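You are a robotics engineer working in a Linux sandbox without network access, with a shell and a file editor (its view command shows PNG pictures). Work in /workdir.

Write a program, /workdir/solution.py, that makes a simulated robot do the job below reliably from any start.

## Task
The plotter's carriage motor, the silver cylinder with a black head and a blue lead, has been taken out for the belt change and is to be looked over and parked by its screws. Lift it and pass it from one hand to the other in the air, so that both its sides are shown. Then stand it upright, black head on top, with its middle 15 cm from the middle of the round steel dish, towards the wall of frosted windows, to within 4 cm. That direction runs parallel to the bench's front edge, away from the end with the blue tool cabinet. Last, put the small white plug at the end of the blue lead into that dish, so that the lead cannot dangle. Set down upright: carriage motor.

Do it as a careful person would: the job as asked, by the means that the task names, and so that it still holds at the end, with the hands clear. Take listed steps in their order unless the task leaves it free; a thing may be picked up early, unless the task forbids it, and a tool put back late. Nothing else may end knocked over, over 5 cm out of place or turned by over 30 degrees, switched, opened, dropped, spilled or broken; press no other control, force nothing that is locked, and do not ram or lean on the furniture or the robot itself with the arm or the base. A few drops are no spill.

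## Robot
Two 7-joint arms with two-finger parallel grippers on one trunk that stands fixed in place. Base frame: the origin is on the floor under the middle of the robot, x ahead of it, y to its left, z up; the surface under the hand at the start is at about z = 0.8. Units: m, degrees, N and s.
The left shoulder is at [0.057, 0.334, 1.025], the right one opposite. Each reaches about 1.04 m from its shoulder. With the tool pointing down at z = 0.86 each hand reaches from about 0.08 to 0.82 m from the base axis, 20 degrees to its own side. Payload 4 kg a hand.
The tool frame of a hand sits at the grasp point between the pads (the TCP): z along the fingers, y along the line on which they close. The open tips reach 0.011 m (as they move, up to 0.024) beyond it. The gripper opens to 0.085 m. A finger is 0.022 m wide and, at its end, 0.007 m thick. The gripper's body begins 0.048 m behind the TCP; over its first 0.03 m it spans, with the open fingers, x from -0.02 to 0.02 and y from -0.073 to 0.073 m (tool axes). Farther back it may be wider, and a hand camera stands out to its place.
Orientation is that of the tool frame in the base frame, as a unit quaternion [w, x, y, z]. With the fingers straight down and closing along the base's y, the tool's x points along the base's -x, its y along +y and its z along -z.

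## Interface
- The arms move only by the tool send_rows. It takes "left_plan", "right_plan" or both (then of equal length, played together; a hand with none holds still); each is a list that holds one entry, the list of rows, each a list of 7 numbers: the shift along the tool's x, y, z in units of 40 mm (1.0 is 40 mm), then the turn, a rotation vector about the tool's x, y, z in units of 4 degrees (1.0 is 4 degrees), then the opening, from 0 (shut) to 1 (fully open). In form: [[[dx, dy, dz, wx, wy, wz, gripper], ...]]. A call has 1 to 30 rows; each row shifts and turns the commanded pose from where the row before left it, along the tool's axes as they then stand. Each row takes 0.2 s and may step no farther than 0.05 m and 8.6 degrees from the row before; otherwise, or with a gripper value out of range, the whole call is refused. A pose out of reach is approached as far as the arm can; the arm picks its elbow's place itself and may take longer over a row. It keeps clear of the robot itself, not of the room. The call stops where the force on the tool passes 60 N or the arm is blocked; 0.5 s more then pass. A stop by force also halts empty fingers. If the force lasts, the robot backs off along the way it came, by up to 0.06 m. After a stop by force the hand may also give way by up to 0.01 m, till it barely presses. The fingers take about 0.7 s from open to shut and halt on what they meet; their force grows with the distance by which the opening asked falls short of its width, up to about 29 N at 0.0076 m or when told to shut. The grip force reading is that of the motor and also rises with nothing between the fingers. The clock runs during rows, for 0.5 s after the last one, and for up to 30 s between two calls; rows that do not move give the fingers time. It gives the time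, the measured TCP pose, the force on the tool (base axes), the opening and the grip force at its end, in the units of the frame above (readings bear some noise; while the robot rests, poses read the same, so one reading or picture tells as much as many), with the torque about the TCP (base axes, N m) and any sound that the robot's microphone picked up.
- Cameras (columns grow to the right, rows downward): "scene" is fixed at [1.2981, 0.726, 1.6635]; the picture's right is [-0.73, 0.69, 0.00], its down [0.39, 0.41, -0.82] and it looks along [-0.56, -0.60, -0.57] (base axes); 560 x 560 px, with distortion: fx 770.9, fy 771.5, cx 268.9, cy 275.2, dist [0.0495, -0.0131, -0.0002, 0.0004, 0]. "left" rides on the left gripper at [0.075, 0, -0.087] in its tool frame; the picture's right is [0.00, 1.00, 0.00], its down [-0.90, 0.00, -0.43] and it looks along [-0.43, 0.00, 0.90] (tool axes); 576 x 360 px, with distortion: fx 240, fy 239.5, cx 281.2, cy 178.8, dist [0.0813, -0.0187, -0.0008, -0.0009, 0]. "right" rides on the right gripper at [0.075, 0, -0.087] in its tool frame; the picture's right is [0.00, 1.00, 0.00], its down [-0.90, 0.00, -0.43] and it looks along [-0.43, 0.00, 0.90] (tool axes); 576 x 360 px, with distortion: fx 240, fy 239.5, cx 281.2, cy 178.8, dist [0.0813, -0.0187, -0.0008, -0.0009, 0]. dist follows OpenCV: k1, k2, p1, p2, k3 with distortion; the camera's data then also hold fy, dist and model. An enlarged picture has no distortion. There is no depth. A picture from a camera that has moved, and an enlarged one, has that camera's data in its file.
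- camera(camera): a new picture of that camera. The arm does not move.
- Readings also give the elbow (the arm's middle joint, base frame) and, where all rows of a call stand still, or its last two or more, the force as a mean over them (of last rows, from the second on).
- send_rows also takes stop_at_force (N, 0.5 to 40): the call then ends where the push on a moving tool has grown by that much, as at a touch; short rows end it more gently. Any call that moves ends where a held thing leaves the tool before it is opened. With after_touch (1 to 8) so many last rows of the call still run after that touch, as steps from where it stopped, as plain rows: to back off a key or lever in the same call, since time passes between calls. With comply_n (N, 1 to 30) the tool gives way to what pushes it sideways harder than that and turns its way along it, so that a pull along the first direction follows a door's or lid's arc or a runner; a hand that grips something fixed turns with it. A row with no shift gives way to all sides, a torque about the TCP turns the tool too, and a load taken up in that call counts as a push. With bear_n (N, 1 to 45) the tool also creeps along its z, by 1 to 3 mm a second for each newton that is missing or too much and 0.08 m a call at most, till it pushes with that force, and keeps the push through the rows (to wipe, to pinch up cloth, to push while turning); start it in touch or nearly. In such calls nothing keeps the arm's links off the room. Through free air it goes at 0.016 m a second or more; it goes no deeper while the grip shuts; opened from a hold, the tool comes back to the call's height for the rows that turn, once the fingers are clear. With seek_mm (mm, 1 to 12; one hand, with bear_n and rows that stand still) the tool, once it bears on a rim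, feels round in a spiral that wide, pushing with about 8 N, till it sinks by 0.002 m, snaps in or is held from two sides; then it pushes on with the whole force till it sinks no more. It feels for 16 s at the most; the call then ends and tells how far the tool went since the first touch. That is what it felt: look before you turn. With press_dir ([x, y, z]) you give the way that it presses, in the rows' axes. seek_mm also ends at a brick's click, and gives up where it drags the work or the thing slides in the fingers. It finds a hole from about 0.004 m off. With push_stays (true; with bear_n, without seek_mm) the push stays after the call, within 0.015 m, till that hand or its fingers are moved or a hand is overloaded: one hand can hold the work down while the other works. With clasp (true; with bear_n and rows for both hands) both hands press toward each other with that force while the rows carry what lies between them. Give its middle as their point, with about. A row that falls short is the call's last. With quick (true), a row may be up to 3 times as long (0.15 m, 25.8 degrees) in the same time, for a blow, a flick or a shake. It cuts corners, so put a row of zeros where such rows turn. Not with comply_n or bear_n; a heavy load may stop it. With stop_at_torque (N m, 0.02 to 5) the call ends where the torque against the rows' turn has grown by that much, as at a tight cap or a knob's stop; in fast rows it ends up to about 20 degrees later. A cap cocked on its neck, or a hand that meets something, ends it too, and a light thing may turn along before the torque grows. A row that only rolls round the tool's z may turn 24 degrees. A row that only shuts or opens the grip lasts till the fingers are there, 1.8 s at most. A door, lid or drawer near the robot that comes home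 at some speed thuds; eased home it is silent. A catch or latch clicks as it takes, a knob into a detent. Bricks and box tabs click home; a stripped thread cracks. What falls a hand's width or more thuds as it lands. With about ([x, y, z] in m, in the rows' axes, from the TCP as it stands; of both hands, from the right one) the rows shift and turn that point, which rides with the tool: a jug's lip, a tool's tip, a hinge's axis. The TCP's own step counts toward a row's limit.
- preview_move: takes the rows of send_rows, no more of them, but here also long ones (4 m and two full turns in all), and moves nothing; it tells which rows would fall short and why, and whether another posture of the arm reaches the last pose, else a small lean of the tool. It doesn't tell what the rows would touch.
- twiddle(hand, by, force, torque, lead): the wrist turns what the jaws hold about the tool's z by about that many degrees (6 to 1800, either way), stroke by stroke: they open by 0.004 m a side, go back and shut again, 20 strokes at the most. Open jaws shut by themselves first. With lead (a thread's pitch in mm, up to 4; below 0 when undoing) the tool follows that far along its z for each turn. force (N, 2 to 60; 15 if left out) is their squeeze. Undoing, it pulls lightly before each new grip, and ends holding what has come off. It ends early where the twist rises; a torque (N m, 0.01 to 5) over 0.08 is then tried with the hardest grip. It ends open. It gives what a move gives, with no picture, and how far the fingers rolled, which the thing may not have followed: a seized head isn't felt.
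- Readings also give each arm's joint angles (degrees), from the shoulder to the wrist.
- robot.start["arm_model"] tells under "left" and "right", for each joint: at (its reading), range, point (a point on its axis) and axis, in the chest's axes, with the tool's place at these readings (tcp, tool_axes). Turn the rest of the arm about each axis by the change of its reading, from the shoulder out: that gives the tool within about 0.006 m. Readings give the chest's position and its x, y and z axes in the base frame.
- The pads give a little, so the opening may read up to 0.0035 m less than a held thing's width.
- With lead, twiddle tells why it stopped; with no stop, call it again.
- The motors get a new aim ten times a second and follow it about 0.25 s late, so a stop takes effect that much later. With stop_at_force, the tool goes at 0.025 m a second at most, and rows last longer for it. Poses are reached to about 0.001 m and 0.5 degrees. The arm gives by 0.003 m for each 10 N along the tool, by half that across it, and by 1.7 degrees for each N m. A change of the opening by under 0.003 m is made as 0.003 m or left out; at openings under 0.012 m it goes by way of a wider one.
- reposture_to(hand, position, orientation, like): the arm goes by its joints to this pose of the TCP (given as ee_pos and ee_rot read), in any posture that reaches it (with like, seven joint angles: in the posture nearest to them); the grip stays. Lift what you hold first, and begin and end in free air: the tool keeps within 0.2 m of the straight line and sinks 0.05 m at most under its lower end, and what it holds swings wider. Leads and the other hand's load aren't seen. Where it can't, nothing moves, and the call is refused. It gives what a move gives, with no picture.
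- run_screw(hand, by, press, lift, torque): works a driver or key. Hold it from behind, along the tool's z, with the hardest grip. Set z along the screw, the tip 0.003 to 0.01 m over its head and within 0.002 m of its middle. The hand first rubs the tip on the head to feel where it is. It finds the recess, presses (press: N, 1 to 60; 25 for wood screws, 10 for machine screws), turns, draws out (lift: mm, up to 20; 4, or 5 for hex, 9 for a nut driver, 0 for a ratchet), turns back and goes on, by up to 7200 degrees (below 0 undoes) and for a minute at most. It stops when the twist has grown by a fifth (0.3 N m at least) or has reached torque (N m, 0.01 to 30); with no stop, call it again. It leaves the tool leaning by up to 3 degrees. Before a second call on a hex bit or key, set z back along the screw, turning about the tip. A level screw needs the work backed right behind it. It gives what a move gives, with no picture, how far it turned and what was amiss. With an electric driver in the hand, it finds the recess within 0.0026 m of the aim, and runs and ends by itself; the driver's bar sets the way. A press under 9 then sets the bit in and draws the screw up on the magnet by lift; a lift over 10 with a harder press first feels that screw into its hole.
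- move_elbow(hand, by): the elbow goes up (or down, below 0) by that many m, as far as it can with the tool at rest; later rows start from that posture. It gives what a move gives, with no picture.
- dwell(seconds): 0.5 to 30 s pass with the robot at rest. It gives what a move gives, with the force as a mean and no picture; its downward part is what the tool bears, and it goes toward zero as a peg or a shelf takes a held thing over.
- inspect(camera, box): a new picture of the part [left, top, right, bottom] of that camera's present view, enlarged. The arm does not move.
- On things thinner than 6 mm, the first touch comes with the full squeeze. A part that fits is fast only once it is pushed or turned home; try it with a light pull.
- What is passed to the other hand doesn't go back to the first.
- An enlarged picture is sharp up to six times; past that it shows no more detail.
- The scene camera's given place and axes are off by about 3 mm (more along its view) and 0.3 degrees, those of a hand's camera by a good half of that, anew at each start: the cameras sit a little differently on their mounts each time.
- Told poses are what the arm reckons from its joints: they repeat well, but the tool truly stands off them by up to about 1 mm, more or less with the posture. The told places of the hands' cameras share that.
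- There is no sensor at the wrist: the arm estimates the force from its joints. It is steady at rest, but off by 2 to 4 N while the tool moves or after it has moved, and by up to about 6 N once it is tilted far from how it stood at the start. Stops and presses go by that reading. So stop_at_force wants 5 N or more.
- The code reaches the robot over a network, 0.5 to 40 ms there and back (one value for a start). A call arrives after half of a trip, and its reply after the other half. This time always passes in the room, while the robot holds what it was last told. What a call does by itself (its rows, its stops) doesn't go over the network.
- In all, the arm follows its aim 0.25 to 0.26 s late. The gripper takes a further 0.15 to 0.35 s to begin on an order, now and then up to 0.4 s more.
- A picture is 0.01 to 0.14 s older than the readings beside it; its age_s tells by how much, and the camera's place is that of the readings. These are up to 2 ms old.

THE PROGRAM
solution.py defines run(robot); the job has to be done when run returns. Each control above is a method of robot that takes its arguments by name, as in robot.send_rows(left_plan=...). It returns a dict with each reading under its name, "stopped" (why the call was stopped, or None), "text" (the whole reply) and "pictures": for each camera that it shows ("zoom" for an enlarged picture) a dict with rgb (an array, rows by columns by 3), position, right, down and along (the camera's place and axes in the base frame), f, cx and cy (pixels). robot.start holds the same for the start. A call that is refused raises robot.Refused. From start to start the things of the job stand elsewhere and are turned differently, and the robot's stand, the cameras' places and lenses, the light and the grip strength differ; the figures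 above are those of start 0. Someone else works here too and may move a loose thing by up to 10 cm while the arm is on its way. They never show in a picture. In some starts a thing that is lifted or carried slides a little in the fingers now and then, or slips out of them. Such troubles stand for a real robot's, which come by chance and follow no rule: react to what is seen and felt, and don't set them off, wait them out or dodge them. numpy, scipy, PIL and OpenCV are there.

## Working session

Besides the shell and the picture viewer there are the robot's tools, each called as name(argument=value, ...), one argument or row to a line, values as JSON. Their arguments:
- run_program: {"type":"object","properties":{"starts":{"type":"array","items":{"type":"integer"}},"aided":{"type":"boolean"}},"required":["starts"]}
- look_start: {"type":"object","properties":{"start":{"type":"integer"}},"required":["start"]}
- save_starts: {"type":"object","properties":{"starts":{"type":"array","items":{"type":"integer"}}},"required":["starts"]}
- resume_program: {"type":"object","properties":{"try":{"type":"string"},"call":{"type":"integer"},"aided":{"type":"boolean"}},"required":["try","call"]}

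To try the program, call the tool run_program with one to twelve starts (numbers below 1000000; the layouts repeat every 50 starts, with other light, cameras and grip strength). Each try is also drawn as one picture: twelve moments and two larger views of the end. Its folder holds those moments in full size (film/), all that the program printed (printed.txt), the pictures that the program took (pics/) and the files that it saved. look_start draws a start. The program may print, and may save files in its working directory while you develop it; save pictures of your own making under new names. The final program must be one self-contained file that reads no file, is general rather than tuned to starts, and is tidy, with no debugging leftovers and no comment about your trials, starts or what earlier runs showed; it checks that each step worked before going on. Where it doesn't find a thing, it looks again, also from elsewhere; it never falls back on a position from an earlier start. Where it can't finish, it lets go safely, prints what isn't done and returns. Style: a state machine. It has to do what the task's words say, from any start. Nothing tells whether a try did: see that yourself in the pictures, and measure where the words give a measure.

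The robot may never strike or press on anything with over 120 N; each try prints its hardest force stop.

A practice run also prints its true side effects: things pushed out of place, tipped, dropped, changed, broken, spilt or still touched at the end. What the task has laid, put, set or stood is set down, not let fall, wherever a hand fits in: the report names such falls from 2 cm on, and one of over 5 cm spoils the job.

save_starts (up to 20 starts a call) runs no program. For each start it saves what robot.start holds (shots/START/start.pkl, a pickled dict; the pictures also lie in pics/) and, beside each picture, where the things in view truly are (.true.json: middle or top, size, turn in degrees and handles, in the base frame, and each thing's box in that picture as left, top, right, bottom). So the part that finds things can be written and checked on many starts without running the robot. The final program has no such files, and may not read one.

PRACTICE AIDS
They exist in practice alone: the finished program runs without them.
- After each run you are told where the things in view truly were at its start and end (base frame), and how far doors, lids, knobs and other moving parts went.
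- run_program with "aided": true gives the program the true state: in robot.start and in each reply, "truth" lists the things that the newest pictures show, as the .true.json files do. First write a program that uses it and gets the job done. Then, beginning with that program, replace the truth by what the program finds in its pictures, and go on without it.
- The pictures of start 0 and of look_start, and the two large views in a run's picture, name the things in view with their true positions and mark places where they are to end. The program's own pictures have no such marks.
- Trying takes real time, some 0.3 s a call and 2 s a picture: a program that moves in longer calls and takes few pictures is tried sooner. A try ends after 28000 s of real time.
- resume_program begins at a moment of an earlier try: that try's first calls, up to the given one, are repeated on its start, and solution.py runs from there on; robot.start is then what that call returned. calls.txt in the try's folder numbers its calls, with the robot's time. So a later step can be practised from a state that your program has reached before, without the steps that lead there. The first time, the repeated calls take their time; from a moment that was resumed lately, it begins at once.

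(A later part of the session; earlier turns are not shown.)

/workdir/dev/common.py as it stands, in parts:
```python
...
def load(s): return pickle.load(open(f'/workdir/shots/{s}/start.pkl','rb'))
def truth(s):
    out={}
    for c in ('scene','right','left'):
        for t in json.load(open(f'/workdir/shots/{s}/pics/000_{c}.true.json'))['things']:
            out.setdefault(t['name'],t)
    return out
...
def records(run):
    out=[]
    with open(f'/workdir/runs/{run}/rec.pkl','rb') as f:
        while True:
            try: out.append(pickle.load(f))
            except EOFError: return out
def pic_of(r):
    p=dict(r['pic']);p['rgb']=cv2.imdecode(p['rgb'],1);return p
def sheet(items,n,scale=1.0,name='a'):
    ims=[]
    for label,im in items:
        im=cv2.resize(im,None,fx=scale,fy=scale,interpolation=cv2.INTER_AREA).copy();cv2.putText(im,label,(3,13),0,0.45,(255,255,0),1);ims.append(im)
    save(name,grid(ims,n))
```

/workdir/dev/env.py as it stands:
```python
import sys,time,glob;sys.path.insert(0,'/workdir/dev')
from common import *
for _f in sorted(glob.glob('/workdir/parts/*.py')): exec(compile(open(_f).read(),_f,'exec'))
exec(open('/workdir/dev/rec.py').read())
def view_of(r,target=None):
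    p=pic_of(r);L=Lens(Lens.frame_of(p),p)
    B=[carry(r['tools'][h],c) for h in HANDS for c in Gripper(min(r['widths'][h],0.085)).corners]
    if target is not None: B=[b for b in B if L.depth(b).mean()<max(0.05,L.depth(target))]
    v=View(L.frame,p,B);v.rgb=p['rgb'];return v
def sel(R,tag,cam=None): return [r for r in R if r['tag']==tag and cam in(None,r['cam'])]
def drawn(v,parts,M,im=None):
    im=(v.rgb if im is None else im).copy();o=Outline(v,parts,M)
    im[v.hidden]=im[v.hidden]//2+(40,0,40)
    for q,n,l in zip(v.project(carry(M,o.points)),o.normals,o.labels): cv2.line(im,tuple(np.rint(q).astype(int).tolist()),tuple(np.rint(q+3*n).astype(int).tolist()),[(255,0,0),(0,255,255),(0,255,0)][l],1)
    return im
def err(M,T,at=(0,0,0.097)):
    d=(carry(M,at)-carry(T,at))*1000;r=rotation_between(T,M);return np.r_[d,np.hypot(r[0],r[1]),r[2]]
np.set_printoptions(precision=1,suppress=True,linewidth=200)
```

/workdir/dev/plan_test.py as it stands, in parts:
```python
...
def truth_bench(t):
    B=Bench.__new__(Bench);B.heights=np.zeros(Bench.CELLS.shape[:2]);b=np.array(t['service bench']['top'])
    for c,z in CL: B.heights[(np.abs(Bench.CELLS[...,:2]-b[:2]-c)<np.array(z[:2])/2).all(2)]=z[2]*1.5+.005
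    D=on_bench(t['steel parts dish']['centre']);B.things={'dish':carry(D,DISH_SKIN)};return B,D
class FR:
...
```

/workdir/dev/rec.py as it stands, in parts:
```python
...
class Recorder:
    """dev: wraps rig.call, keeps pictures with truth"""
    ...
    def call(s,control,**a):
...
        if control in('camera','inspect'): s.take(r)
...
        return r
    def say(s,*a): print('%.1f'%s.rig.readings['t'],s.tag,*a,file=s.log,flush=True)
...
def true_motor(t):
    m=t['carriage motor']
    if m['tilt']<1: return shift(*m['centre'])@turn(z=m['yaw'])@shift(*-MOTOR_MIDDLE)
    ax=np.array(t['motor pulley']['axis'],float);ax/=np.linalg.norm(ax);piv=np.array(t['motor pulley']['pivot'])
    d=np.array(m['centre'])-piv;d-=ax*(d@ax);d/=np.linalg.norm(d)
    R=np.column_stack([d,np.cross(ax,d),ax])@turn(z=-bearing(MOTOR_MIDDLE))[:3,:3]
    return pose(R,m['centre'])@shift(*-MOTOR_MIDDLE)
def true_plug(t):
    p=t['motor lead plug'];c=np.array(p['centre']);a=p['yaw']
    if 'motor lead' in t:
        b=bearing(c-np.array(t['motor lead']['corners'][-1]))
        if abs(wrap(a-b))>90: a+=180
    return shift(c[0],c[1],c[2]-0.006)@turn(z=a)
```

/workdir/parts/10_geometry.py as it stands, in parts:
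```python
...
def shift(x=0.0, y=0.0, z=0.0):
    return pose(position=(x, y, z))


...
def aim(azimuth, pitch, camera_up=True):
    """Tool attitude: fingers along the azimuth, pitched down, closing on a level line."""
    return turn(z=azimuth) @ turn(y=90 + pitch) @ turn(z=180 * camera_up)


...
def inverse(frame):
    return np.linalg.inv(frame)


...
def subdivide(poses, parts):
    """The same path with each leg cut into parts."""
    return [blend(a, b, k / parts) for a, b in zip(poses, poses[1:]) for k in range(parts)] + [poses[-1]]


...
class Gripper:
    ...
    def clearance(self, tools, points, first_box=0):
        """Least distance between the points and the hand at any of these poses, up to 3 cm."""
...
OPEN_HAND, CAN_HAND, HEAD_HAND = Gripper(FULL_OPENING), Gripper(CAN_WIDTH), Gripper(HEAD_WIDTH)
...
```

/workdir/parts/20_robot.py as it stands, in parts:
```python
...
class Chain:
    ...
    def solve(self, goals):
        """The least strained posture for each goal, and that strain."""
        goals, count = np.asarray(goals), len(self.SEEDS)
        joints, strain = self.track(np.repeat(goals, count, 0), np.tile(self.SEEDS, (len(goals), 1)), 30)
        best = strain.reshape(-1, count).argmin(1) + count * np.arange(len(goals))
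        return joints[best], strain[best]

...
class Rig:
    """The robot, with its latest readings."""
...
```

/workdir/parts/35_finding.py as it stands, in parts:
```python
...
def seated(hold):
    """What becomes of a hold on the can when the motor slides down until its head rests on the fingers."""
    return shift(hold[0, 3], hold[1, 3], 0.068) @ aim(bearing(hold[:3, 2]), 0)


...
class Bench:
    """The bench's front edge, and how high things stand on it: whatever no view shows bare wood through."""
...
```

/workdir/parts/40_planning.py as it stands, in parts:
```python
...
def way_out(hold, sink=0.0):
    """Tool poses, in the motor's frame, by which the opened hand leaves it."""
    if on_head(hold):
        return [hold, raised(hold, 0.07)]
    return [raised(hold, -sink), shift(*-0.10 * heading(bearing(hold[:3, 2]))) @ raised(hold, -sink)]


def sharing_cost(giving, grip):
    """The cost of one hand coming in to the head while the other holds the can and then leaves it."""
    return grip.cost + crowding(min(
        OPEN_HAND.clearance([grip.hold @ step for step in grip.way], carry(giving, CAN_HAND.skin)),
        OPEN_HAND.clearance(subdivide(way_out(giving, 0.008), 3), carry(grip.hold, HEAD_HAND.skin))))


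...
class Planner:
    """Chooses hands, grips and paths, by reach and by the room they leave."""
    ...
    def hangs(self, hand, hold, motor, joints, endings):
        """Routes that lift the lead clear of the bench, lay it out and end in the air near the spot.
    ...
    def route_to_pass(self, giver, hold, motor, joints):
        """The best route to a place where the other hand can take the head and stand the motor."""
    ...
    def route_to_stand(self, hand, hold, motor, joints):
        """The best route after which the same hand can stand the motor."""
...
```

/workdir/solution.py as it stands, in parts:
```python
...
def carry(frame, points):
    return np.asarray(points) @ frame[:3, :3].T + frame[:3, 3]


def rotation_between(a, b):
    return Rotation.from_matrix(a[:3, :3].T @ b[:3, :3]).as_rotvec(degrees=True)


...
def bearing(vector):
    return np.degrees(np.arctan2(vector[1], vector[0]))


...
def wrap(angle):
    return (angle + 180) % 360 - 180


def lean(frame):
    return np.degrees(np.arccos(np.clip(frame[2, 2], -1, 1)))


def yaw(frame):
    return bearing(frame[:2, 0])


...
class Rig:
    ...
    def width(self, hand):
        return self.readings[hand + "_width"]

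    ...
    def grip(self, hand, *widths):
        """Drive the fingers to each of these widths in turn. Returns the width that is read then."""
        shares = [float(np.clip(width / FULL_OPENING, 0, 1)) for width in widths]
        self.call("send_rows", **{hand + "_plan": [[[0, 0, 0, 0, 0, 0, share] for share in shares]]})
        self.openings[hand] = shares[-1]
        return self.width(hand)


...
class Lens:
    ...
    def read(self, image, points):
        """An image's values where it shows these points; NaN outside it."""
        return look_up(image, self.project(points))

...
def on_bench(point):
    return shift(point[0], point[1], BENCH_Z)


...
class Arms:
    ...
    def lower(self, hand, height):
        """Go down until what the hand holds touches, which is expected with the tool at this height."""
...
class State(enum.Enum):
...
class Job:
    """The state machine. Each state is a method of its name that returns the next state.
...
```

```bash
cd /workdir && ls parts && cat > dev/wrap.py <<'E'

def _fm(M): return 'None' if M is None else '%s y%d t%.0f'%(np.round(M[:3,3]*1000).astype(int).tolist(),yaw(M),lean(M))
def _err(M,T,at=(0,0,0.097)):
    d=(carry(M,at)-carry(T,at))*1000;r=rotation_between(T,M);return 'err(%.0f,%.0f,%.0f t%.0f y%.0f)'%(*d,np.hypot(r[0],r[1]),r[2])
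def run(robot):
    import time,traceback
    job=Job(robot);rec=Recorder(job.rig);trace=[];G=globals()
    def wrap_state(name):
        f=getattr(job,name)
        def g():
            rec.tag='%s%d'%(name,job.visits[State[name.upper()]]);c=time.process_time();r=f();trace.append(name[0]+name.partition('_')[2][:1])
            t=rec.truth;s='-> %s cpu %.0f w %.4f %.4f'%(r.name,time.process_time()-c,job.rig.width('left'),job.rig.width('right'))
            if 'carriage motor' in t: s+=' true M '+_fm(true_motor(t))
            if 'motor lead plug' in t: s+=' P %s'%t['motor lead plug']['centre']
            rec.say(s);return r
        setattr(job,name,g)
    for st in State:
        if st is not State.END: wrap_state(st.name.lower())
    def wrap_fit(name,what):
        f=G['_o_'+name]=G.get('_o_'+name,G[name])
        def g(*a,**k):
            depth[0]+=1;r=f(*a,**k);depth[0]-=1
            if depth[0]: return r
            for q in (r if isinstance(r,list) else [r]):
                t=rec.truth;e=''
                try:
                    if what=='M': e=_err(q.pose,true_motor(t))
                    if what=='P': e=_err(q.pose,true_plug(t),(0,0,0))
                    if what=='D': e=_err(q.pose,on_bench(t['steel parts dish']['centre']),(0,0,0))
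                except Exception: pass
                rec.say('  ',name,'%.2f'%q.score,_fm(q.pose),e)
            return r
        G[name]=g
    depth=[0]
    for n,w in _FITS:
        if n in G: wrap_fit(n,w)
    def wrap_plan(name):
        f=getattr(job.planner,name)
        def g(*a,**k):
            pd[0]+=1;r=f(*a,**k);pd[0]-=1
            if not pd[0]:
                d='None' if r is None else '%.1f'%r.cost
                if isinstance(r,Pick): d+=' %s az%d p%d'%(r.hand,bearing(r.grip.hold[:3,2]),lean(r.grip.hold)-89.5)
                if isinstance(r,(Route,Trip)): d+=' end '+_fm(r.path[-1])
                if isinstance(r,Route): d+=' lay%d'%r.lay[0]+(' take z%d tilt%d'%(r.handover.grip.hold[2,3]*1000,lean(r.handover.grip.hold)) if r.handover else '')
                rec.say('  PLAN',name,d)
            return r
        setattr(job.planner,name,g)
    pd=[0]
    for n in('motor_pick','route_to_pass','route_to_stand','stand','plug_pick','plug_trip'): wrap_plan(n)
    try: job.run()
    except Exception: print(traceback.format_exc()[-900:]);rec.say(traceback.format_exc())
    print(' '.join(trace),'t%.0f'%job.rig.readings['t'])
_FITS=[('dish_candidates','D'),('fit_dish','D'),('motor_candidates','M'),('fit_any_yaw','M'),('fit_standing_motor','M'),('fit_resting_motor','M'),('lying_candidates','M'),('fit_held_motor','M'),('fit_plug','P')]
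E
cat > dev/build.sh <<'E'
#!/bin/bash
cd /workdir
if [ "$1" = final ]; then cat parts/*.py > solution.py; else cat parts/*.py dev/rec.py dev/wrap.py > solution.py; fi
python -c "import solution" && wc -l solution.py
E
chmod +x dev/build.sh; python - <<'E'
s=open('/workdir/dev/rec.py').read()
s=s.replace("""        if r.get('stopped'): s.say('STOPPED',control,r['stopped'][:150])""","""        elif 'truth' in r: s.truth.update({x['name']:x for x in r['truth']})
        if r.get('stopped'): s.say('STOPPED',control,r['stopped'][:110])""")
s=s.replace("""        r=s.inner(control,**a)
""","""        try: r=s.inner(control,**a)
        except Exception as e: s.say('REFUSED',control,str(e)[:200]);raise
""")
open('/workdir/dev/rec.py','w').write(s)
E
dev/build.sh
```

```text
10_geometry.py
20_robot.py
30_views.py
32_fitting.py
33_eyes.py
35_finding.py
40_planning.py
50_job.py
1396 solution.py
```

run_program(
  starts=[2,4],
  aided=true,
)

```text
start 2: the program ran to its end; ended at 71 s after 46 calls; force stops 0; side effects: motor is still touched; picture: runs/010_start2/film.png
truly, at the start (base frame, m): carriage motor middle [0.651, 0.084, 0.859], turned 96.0 degrees; service bench top [0.72, -0.03, 0.8], turned -90.0 degrees; motor lead plug middle [0.819, -0.035, 0.806], turned -84.0 degrees; steel parts dish middle [0.58, -0.18, 0.813], turned -90.0 degrees; tension spring middle [0.611, 0.094, 0.912], turned 96.0 degrees; rear mount screw middle [0.637, 0.058, 0.908], turned 96.0 degrees; right mount screw middle [0.657, 0.093, 0.908], turned 96.0 degrees; motor pulley middle [0.666, 0.076, 0.92], turned to -0.0 degrees (shut 0.0, open 360.0); left mount screw middle [0.674, 0.054, 0.908], turned 96.0 degrees; cover screw middle [0.57, -0.183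, 0.807], turned -135.0 degrees; cover screw middle [0.589, -0.158, 0.807], turned -130.0 degrees; cover screw middle [0.59, -0.199, 0.807], turned 100.0 degrees; motor lead middle [0.698, -0.026, 0.803]; sponge middle [0.735, 0.25, 0.816]
truly, at the end (base frame, m): carriage motor middle [0.589, -0.045, 0.936], turned 165.0 degrees; service bench top [0.72, -0.03, 0.8], turned -90.0 degrees; motor lead plug middle [0.766, -0.09, 0.81], turned -113.0 degrees; steel parts dish middle [0.58, -0.18, 0.813], turned -90.0 degrees; right mount screw middle [0.578, -0.022, 0.98], turned 165.0 degrees; rear mount screw middle [0.601, -0.052, 0.992], turned 165.0 degrees; left mount screw middle [0.62, -0.019, 0.984], turned 165.0 degrees; motor pulley middle [0.596, -0.016, 0.993], turned to -0.0 degrees (shut 0.0, open 360.0); tension spring middle [0.559, -0.061, 0.995], turned 165.0 degrees; motor lead middle [0.728, -0.099, 0.862]; cover screw middle [0.589, -0.158, 0.807], turned -130.0 degrees; cover screw middle [0.57, -0.183, 0.807], turned -135.0 degrees; cover screw middle [0.59, -0.199, 0.807], turned 100.0 degrees; middle bench drawer middle [0.56, -0.03, 0.691], slid to 0.0 (shut 0.0, open 0.33); sponge middle [0.735, 0.25, 0.816]; foam swab middle [0.695, -0.342, 0.806], turned -87.0 degrees
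truly, parts that move: motor pulley turns from 0 (shut) to 360 (open) degrees: -0 at the start, -0 to -0 on the way, -0 at the end; volts dial turns from 0 (shut) to 240 (open) degrees: 0 at the start, 0 to 0 on the way, 0 at the end; tester power switch turns from -12 (shut) to 12 (open) degrees: -12 at the start, -12 to -12 on the way, -12 at the end; middle bench drawer slides from 0 (shut) to 330 (open) mm: 0 at the start, 0 to 0 on the way, 0 at the end
Not done.
s fm cm pm cm gu t70

start 4: the program ran to its end; ended at 65 s after 37 calls; force stops 0; side effects: motor is still touched; picture: runs/010_start4/film.png
truly, at the start (base frame, m): carriage motor middle [0.62, 0.01, 0.859], turned -88.0 degrees; service bench top [0.67, 0.02, 0.8], turned -90.0 degrees; motor lead plug middle [0.46, 0.139, 0.806], turned 92.0 degrees; steel parts dish middle [0.53, -0.13, 0.813], turned -90.0 degrees; left mount screw middle [0.598, 0.041, 0.908], turned -88.0 degrees; motor pulley middle [0.605, 0.019, 0.92], turned to -0.0 degrees (shut 0.0, open 360.0); motor lead middle [0.579, 0.122, 0.803]; rear mount screw middle [0.636, 0.034, 0.908], turned -88.0 degrees; right mount screw middle [0.613, 0.001, 0.908], turned -88.0 degrees; sponge middle [0.685, 0.3, 0.816]; cover screw middle [0.52, -0.133, 0.807], turned -135.0 degrees; cover screw middle [0.54, -0.149, 0.807], turned 100.0 degrees; tension spring middle [0.659, -0.002, 0.912], turned -88.0 degrees; cover screw middle [0.539, -0.108, 0.807], turned -130.0 degrees; star screwdriver middle [0.484, -0.4, 0.813], turned -90.0 degrees; foam swab middle [0.645, -0.292, 0.806], turned -87.0 degrees
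truly, at the end (base frame, m): carriage motor middle [0.62, 0.009, 0.924], turned -86.0 degrees; service bench top [0.67, 0.02, 0.8], turned -90.0 degrees; motor lead plug middle [0.459, 0.14, 0.807], turned 93.0 degrees; steel parts dish middle [0.53, -0.13, 0.813], turned -90.0 degrees; left mount screw middle [0.609, 0.036, 0.978], turned -86.0 degrees; right mount screw middle [0.625, -0.002, 0.972], turned -86.0 degrees; motor pulley middle [0.62, 0.014, 0.987], turned to 0.0 degrees (shut 0.0, open 360.0); rear mount screw middle [0.646, 0.032, 0.969], turned -86.0 degrees; tension spring middle [0.671, -0.004, 0.966], turned -86.0 degrees; motor lead middle [0.574, 0.117, 0.83]; middle bench drawer middle [0.51, 0.02, 0.691], slid to 0.0 (shut 0.0, open 0.33); sponge middle [0.685, 0.3, 0.816]; dusting brush middle [0.845, -0.172, 0.804], turned -82.0 degrees; foam swab middle [0.645, -0.292, 0.806], turned -87.0 degrees; volts dial middle [0.844, 0.305, 0.861], turned to 0.0 degrees (shut 0.0, open 240.0); new black ink cartridge middle [0.95, -0.119, 0.836], turned 0.0 degrees
truly, parts that move: motor pulley turns from 0 (shut) to 360 (open) degrees: -0 at the start, -0 to -0 on the way, 0 at the end; volts dial turns from 0 (shut) to 240 (open) degrees: 0 at the start, 0 to 0 on the way, 0 at the end; tester power switch turns from -12 (shut) to 12 (open) degrees: -12 at the start, -12 to -12 on the way, -12 at the end; middle bench drawer slides from 0 (shut) to 330 (open) mm: 0 at the start, 0 to 0 on the way, 0 at the end
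Not done.
s fm cm gu t64
```

```bash
cd /workdir && cat runs/010_start2/log.txt runs/010_start4/log.txt | cut -c1-170
```

```text
16.1 survey1    dish_candidates 0.41 [581, -180, 800] y0 t0 err(1,-0,0 t0 y0)
16.1 survey1    dish_candidates 0.23 [1003, -191, 800] y0 t0 err(423,-11,0 t0 y0)
16.1 survey1    dish_candidates 0.10 [683, 52, 800] y0 t0 err(103,232,0 t0 y0)
19.5 survey1    fit_dish 0.69 [580, -180, 800] y0 t0 err(0,-0,0 t0 y0)
19.5 survey1    motor_candidates 0.43 [667, 76, 800] y95 t0 err(0,2,0 t0 y-0)
19.5 survey1    motor_candidates 0.11 [1083, -63, 800] y175 t0 err(416,-138,0 t0 y79)
19.5 survey1    motor_candidates 0.08 [883, 225, 800] y-134 t0 err(216,150,0 t0 y129)
26.2 survey1    fit_standing_motor 0.67 [666, 76, 800] y96 t0 err(-0,1,0 t0 y0)
26.2 survey1    fit_any_yaw 0.68 [666, 76, 800] y96 t0 err(-0,1,0 t0 y0)
26.2 survey1 -> FETCH_MOTOR cpu 6 w 0.0852 0.0852 true M [667, 75, 800] y96 t0 P [0.819, -0.035, 0.806]
26.2 fetch_motor1   PLAN motor_pick 2.4 right az-90 p12
44.3 fetch_motor1    fit_standing_motor 0.63 [668, 75, 800] y95 t0 err(1,1,-0 t0 y-0)
46.5 fetch_motor1    fit_standing_motor 0.61 [668, 75, 800] y95 t0 err(2,1,-0 t0 y-1)
48.5 fetch_motor1    fit_standing_motor 0.58 [667, 75, 800] y95 t0 err(0,1,-0 t0 y-0)
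50.1 fetch_motor1    fit_standing_motor 0.51 [666, 75, 800] y96 t0 err(-0,1,-0 t0 y0)
52.7 fetch_motor1    fit_standing_motor 0.55 [666, 75, 800] y96 t0 err(-1,0,-0 t0 y0)
57.1 fetch_motor1 -> CARRY_MOTOR cpu 3 w 0.0852 0.0476 true M [667, 75, 901] y96 t0 P [0.819, -0.035, 0.807]
57.1 carry_motor1    fit_held_motor 0.60 [667, 75, 901] y97 t1 err(0,-0,0 t1 y2)
57.1 carry_motor1    fit_dish 0.00 [580, -180, 800] y0 t0 err(0,-0,0 t0 y0)
57.1 carry_motor1    dish_candidates 0.38 [584, -174, 800] y0 t0 err(4,6,0 t0 y0)
57.1 carry_motor1    dish_candidates 0.28 [854, -208, 800] y0 t0 err(274,-28,0 t0 y0)
57.1 carry_motor1    dish_candidates 0.10 [336, 378, 800] y0 t0 err(-244,558,0 t0 y0)
57.1 carry_motor1   PLAN route_to_pass 0.8 end [610, -35, 900] y165 t12 lay-10 take z97 tilt180
69.8 carry_motor1 -> PASS_MOTOR cpu 1 w 0.0852 0.0476 true M [610, -52, 878] y166 t19 P [0.766, -0.09, 0.81]
69.8 pass_motor1    fit_held_motor 0.55 [610, -52, 880] y166 t19 err(-1,0,2 t1 y-0)
69.8 pass_motor1 -> CARRY_MOTOR cpu 0 w 0.0852 0.0476 true M [610, -52, 878] y166 t19 P [0.766, -0.09, 0.81]
69.8 carry_motor2    fit_held_motor 0.55 [611, -52, 880] y166 t19 err(-1,-0,2 t1 y-1)
69.8 carry_motor2    fit_dish 0.42 [572, -176, 800] y0 t0 err(-8,4,0 t0 y0)
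69.8 carry_motor2   PLAN route_to_pass None
69.8 carry_motor2   PLAN route_to_stand None
69.8 carry_motor2 -> GIVE_UP cpu 1 w 0.0852 0.0476 true M [610, -52, 878] y166 t19 P [0.766, -0.09, 0.81]
69.8 give_up1 -> END cpu 0 w 0.0852 0.0476 true M [610, -52, 878] y166 t19 P [0.766, -0.09, 0.81]
15.4 survey1    dish_candidates 0.44 [531, -131, 800] y0 t0 err(1,-1,0 t0 y0)
15.4 survey1    dish_candidates 0.22 [951, -142, 800] y0 t0 err(421,-12,0 t0 y0)
15.4 survey1    dish_candidates 0.13 [693, 289, 800] y0 t0 err(163,419,0 t0 y0)
18.3 survey1    fit_dish 0.52 [530, -130, 800] y0 t0 err(-0,-0,0 t0 y0)
18.3 survey1    motor_candidates 0.40 [607, 19, 800] y-88 t0 err(2,-1,0 t0 y-0)
18.3 survey1    motor_candidates 0.10 [1048, -37, 800] y-27 t0 err(443,-57,0 t0 y60)
18.3 survey1    motor_candidates 0.22 [321, 334, 800] y124 t0 err(-284,314,0 t0 y-147)
23.7 survey1    fit_standing_motor 0.50 [606, 19, 800] y-86 t0 err(1,-2,-0 t0 y2)
23.7 survey1    fit_any_yaw 0.51 [606, 19, 800] y-86 t0 err(1,-2,0 t0 y2)
23.7 survey1 -> FETCH_MOTOR cpu 5 w 0.0851 0.0851 true M [605, 20, 800] y-88 t0 P [0.46, 0.139, 0.806]
23.7 fetch_motor1   PLAN motor_pick 0.9 right az70 p18
51.6 fetch_motor1    fit_standing_motor 0.70 [605, 18, 803] y-87 t1 err(-0,-1,3 t1 y1)
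53.6 fetch_motor1    fit_standing_motor 0.66 [605, 18, 803] y-87 t1 err(-1,-1,3 t1 y1)
55.4 fetch_motor1    fit_standing_motor 0.65 [604, 18, 803] y-86 t1 err(-2,-1,3 t1 y1)
57.0 fetch_motor1    fit_standing_motor 0.68 [603, 18, 803] y-86 t1 err(-2,-0,3 t1 y1)
59.6 fetch_motor1    fit_standing_motor 0.56 [603, 17, 803] y-86 t1 err(-2,-1,3 t1 y2)
64.5 fetch_motor1 -> CARRY_MOTOR cpu 9 w 0.0851 0.0475 true M [590, 21, 871] y-81 t14 P [0.459, 0.14, 0.807]
64.5 carry_motor1    fit_held_motor 0.70 [592, 17, 872] y-85 t14 err(2,-0,1 t2 y-4)
64.5 carry_motor1    fit_dish 0.00 [530, -130, 800] y0 t0 err(-0,-0,0 t0 y0)
64.5 carry_motor1    dish_candidates 0.02 [260, -408, 800] y0 t0 err(-270,-278,0 t0 y0)
64.5 carry_motor1    dish_candidates 0.23 [684, 300, 800] y0 t0 err(154,430,0 t0 y0)
64.5 carry_motor1    dish_candidates 0.29 [955, -143, 800] y0 t0 err(425,-13,0 t0 y0)
64.5 carry_motor1   PLAN route_to_pass None
64.5 carry_motor1   PLAN route_to_stand None
64.5 carry_motor1 -> GIVE_UP cpu 1 w 0.0851 0.0475 true M [590, 21, 871] y-81 t14 P [0.459, 0.14, 0.807]
64.5 give_up1 -> END cpu 0 w 0.0851 0.0475 true M [590, 21, 871] y-81 t14 P [0.459, 0.14, 0.807]
```

```bash
cd /workdir/dev && cat > d1.py <<'E'
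from plan_test import *
items=[]
for run,s in(('010_start2',2),('010_start4',4)):
    R=records(run);r=R[-1];rig=Rig(FR(load(s)));pl=Planner(rig.chains);t=r['truth']
    V=[view_of(x) for x in R[3:10]];B=Bench(V);items.append(('h',cv2.resize(cv2.applyColorMap((B.heights*1270).astype(np.uint8),cv2.COLORMAP_TURBO)[::-1,::-1,::-1],None,fx=4,fy=4,interpolation=0)))
    items+=[(x['tag'],pic_of(x)['rgb']) for x in R[4:10:2]+R[-4:]]
    pl.bench,D=truth_bench(t);pl.spot=D[:3,3]+(0,.15,0);M=true_motor(t);T=r['tools']['right'];H=inverse(M)@T;q=rig.chains['right'].solve([T])[0][0]
    print(H[:3,3]*1000,'az',bearing(H[:3,2]),'pitch',lean(H)-90,'roll',np.degrees(np.arcsin(H[2,1])))
    print([round(sharing_cost(H,g),1) for g in pl.head_grips])
    print(len(pl.hangs('right',H,M,q,((0.05,0),))),pl.route_to_pass('right',H,M,q) is None,pl.route_to_stand('right',H,M,q) is None)
    print('floor',(carry(H,OPEN_HAND.skin)[:,2].min()*1000))
sheet(items,4,0.65)
E
python d1.py
```

```text
[ 1.6 10.7 69.6] az -92.43457215416998 pitch 1.3326143057396536 roll 0.0975662031771337
[inf, inf, inf, inf, inf, inf, inf, inf, inf, inf, 1.8, 1.8]
8 False False
floor 15.524758290820326
[ -5.4 -11.1  69.3] az 64.15691557386336 pitch 3.152192494066483 roll -0.2149922197294965
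[0.3, 0.3, 0.2, 0.2, inf, 0.5, 1.0, 1.0, 1.0, 1.0, inf, 1.0]
11 False False
floor 17.82996900466266
```

View /workdir/view/a.png

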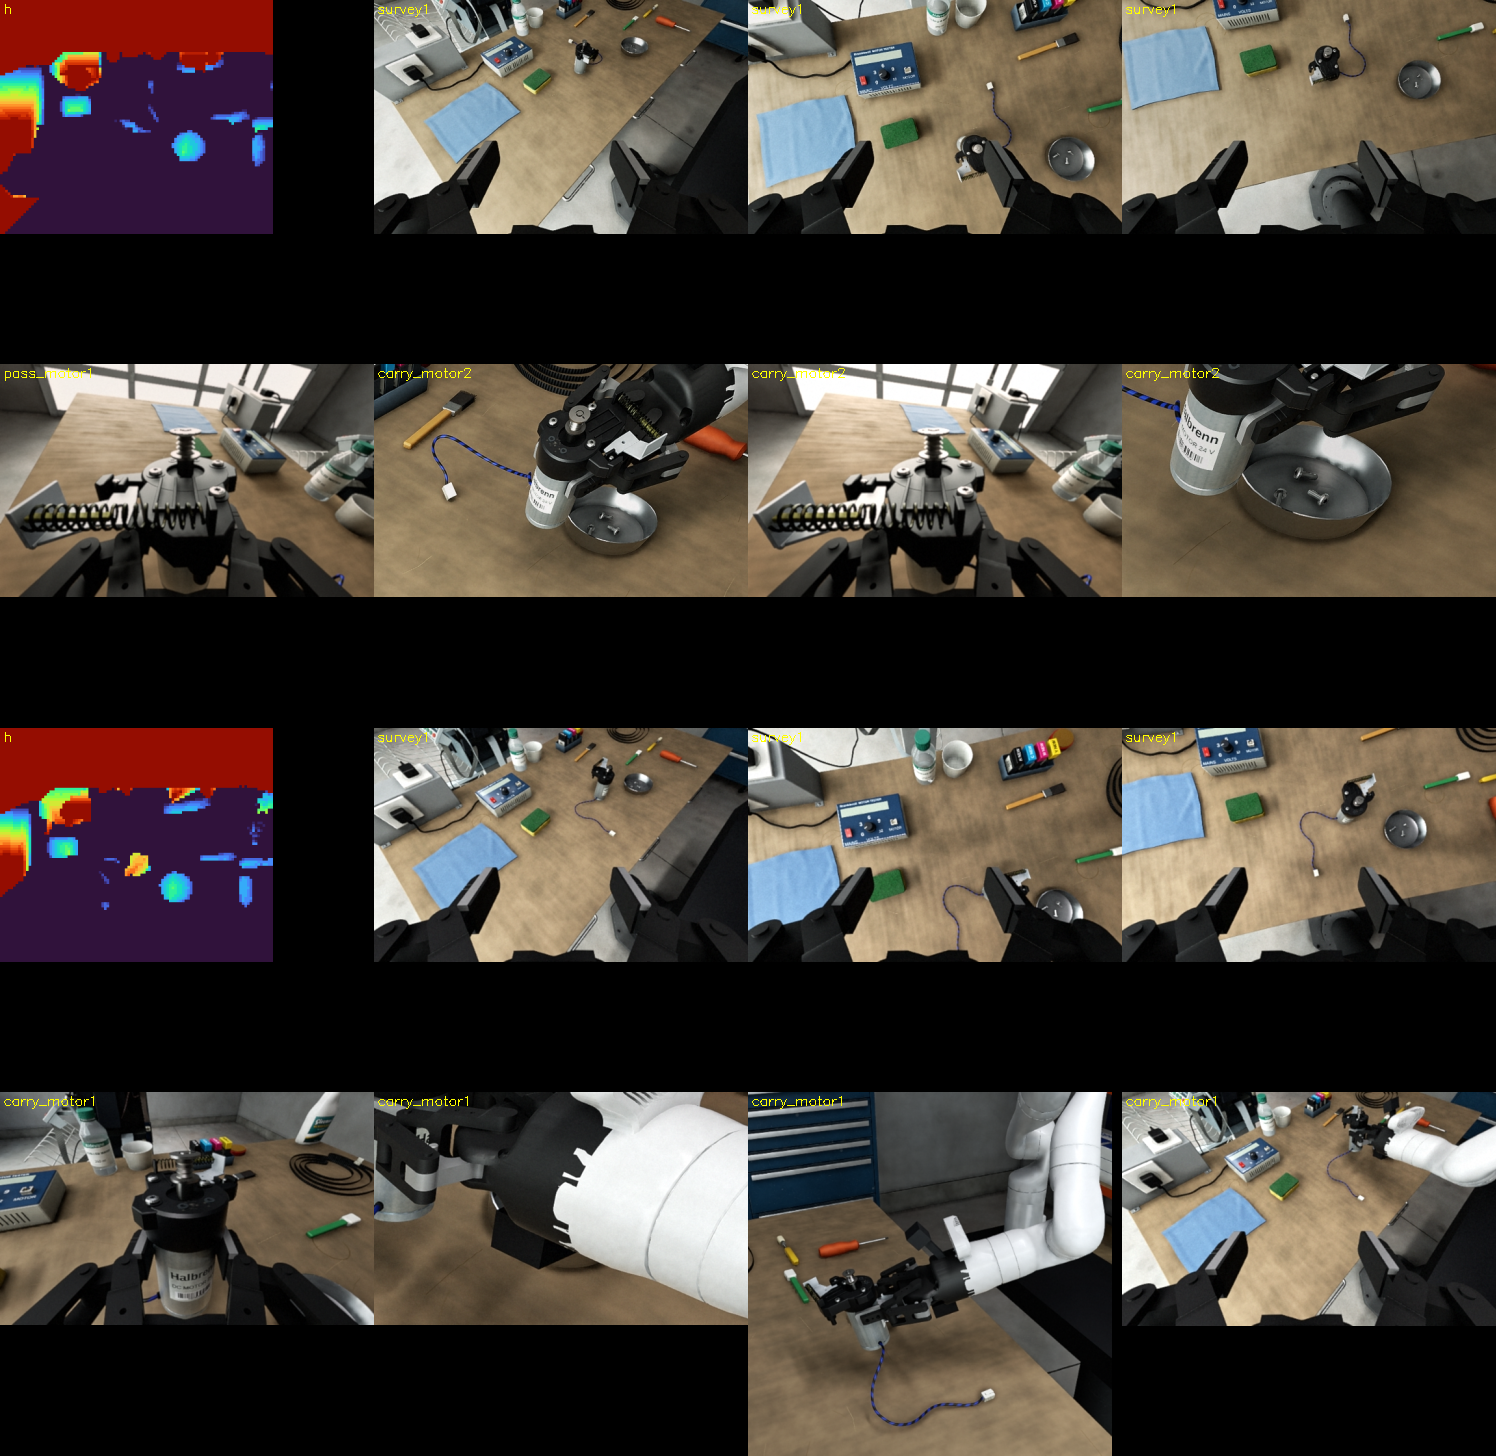

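```bash
cd /workdir/dev && python - <<'E'
s=open('wrap.py').read()
s=s.replace("""                rec.say('  PLAN',name,d)
""","""                rec.say('  PLAN',name,d)
                if r is None and name!='x':
                    b=job.planner.bench;_pickle.dump(dict(name=name,args=[tuple(x) if isinstance(x,Lay) else x for x in a],spot=job.planner.spot,heights=b.heights,things=b.things),open('none_%s_%s.pkl'%(rec.tag,name),'wb'))
""")
open('wrap.py','w').write(s)
E
cat > d2.py <<'E'
from plan_test import *
rig=Rig(FR(load(2)));pl=Planner(rig.chains)
hg=sorted(pl.head_grips,key=lambda g:(round(g.hold[2,3],3),round(g.hold[0,0],1)))
print([(int(g.hold[2,3]*1000),int(bearing(g.hold[:3,0])),int(lean(g.hold)),round(g.cost,1)) for g in hg])
azs=sorted(set(int(round(bearing(g.hold[:3,2])%360)) for g in pl.can_grips));print(azs)
for az in azs[::2]:
    H=seated(shift(z=.04)@aim(az,15)@shift(z=-.011))
    a=[OPEN_HAND.clearance([g.hold@s for s in g.way],carry(H,CAN_HAND.skin))*1000 for g in hg[6:]]
    b=[OPEN_HAND.clearance(subdivide(way_out(H,.008),3),carry(g.hold,HEAD_HAND.skin))*1000 for g in hg[6:]]
    c=[CAN_HAND.clearance([H],carry(g.hold,HEAD_HAND.skin))*1000 for g in hg[6:]]
    print(az,np.round(a),np.round(b),np.round(c))
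E
python d2.py; grep -n "" ../runs/010_start2/calls.txt | tail -12 | cut -c1-150
```

```text
[(97, -118, 180, 0.0), (97, -118, 167, 0.0), (97, -118, 168, 0.0), (97, 62, 180, 0.0), (97, 62, 167, 0.0), (97, 62, 168, 0.0), (104, -118, 180, 1.0), (104, -118, 167, 1.0), (104, -118, 168, 1.0), (104, 62, 180, 1.0), (104, 62, 167, 1.0), (104, 62, 168, 1.0)]
[0, 10, 20, 30, 40, 50, 60, 70, 80, 90, 100, 110, 120, 130, 140, 150, 160, 170, 180, 190, 200, 210, 270, 290, 350]
0 [5. 3. 4. 5. 3. 4.] [15. 16. 16. 15. 16. 16.] [ 1. -1. -2.  1. -1. -2.]
20 [5. 4. 3. 5. 4. 3.] [16. 16. 16. 16. 16. 16.] [-2.  0. -1. -2.  0. -1.]
40 [5. 7. 5. 5. 7. 5.] [14. 13. 15. 14. 13. 15.] [3. 1. 4. 3. 1. 4.]
60 [15. 15.  0. 15. 15. 13.] [15. 14.  7. 15. 14. 13.] [ 6.  4. -1.  6.  4.  4.]
80 [7. 8. 5. 7. 8. 7.] [14. 13. 11. 14. 13. 14.] [4. 3. 4. 4. 3. 4.]
100 [5. 4. 5. 5. 4. 5.] [15. 15. 16. 15. 15. 16.] [-3. -1.  0. -3. -1.  0.]
120 [5. 4. 4. 5. 4. 4.] [16. 16. 17. 16. 16. 17.] [-2.  1. -1. -2.  1. -1.]
140 [5. 3. 6. 5. 3. 6.] [19. 21. 17. 19. 21. 17.] [-0.  4. -1. -0.  4. -1.]
160 [5. 7. 4. 5. 7. 4.] [19. 18. 20. 19. 18. 20.] [ 2. -1.  6.  2. -1.  6.]
180 [5. 4. 3. 5. 4. 3.] [15. 16. 16. 15. 16. 16.] [ 1. -2. -1.  1. -2. -1.]
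200 [5. 3. 4. 5. 3. 4.] [16. 16. 16. 16. 16. 16.] [-2. -1.  0. -2. -1.  0.]
270 [5. 3. 6. 5. 3. 6.] [14. 16. 14. 14. 16. 14.] [ 1.  1. -1.  1.  1. -1.]
350 [5. 4. 5. 5. 4. 5.] [17. 20. 15. 17. 20. 15.] [-3.  0. -1. -3.  0. -1.]
35:35 57.5 s inspect
36:36 57.5 s camera
37:37 57.6 s camera
38:38 61.6 s send_rows
39:39 65.2 s send_rows
40:40 67.1 s send_rows
41:41 69.8 s send_rows
42:42 69.8 s inspect
43:43 69.9 s inspect
44:44 70.2 s inspect
45:45 70.3 s inspect
46:46 70.5 s inspect
```

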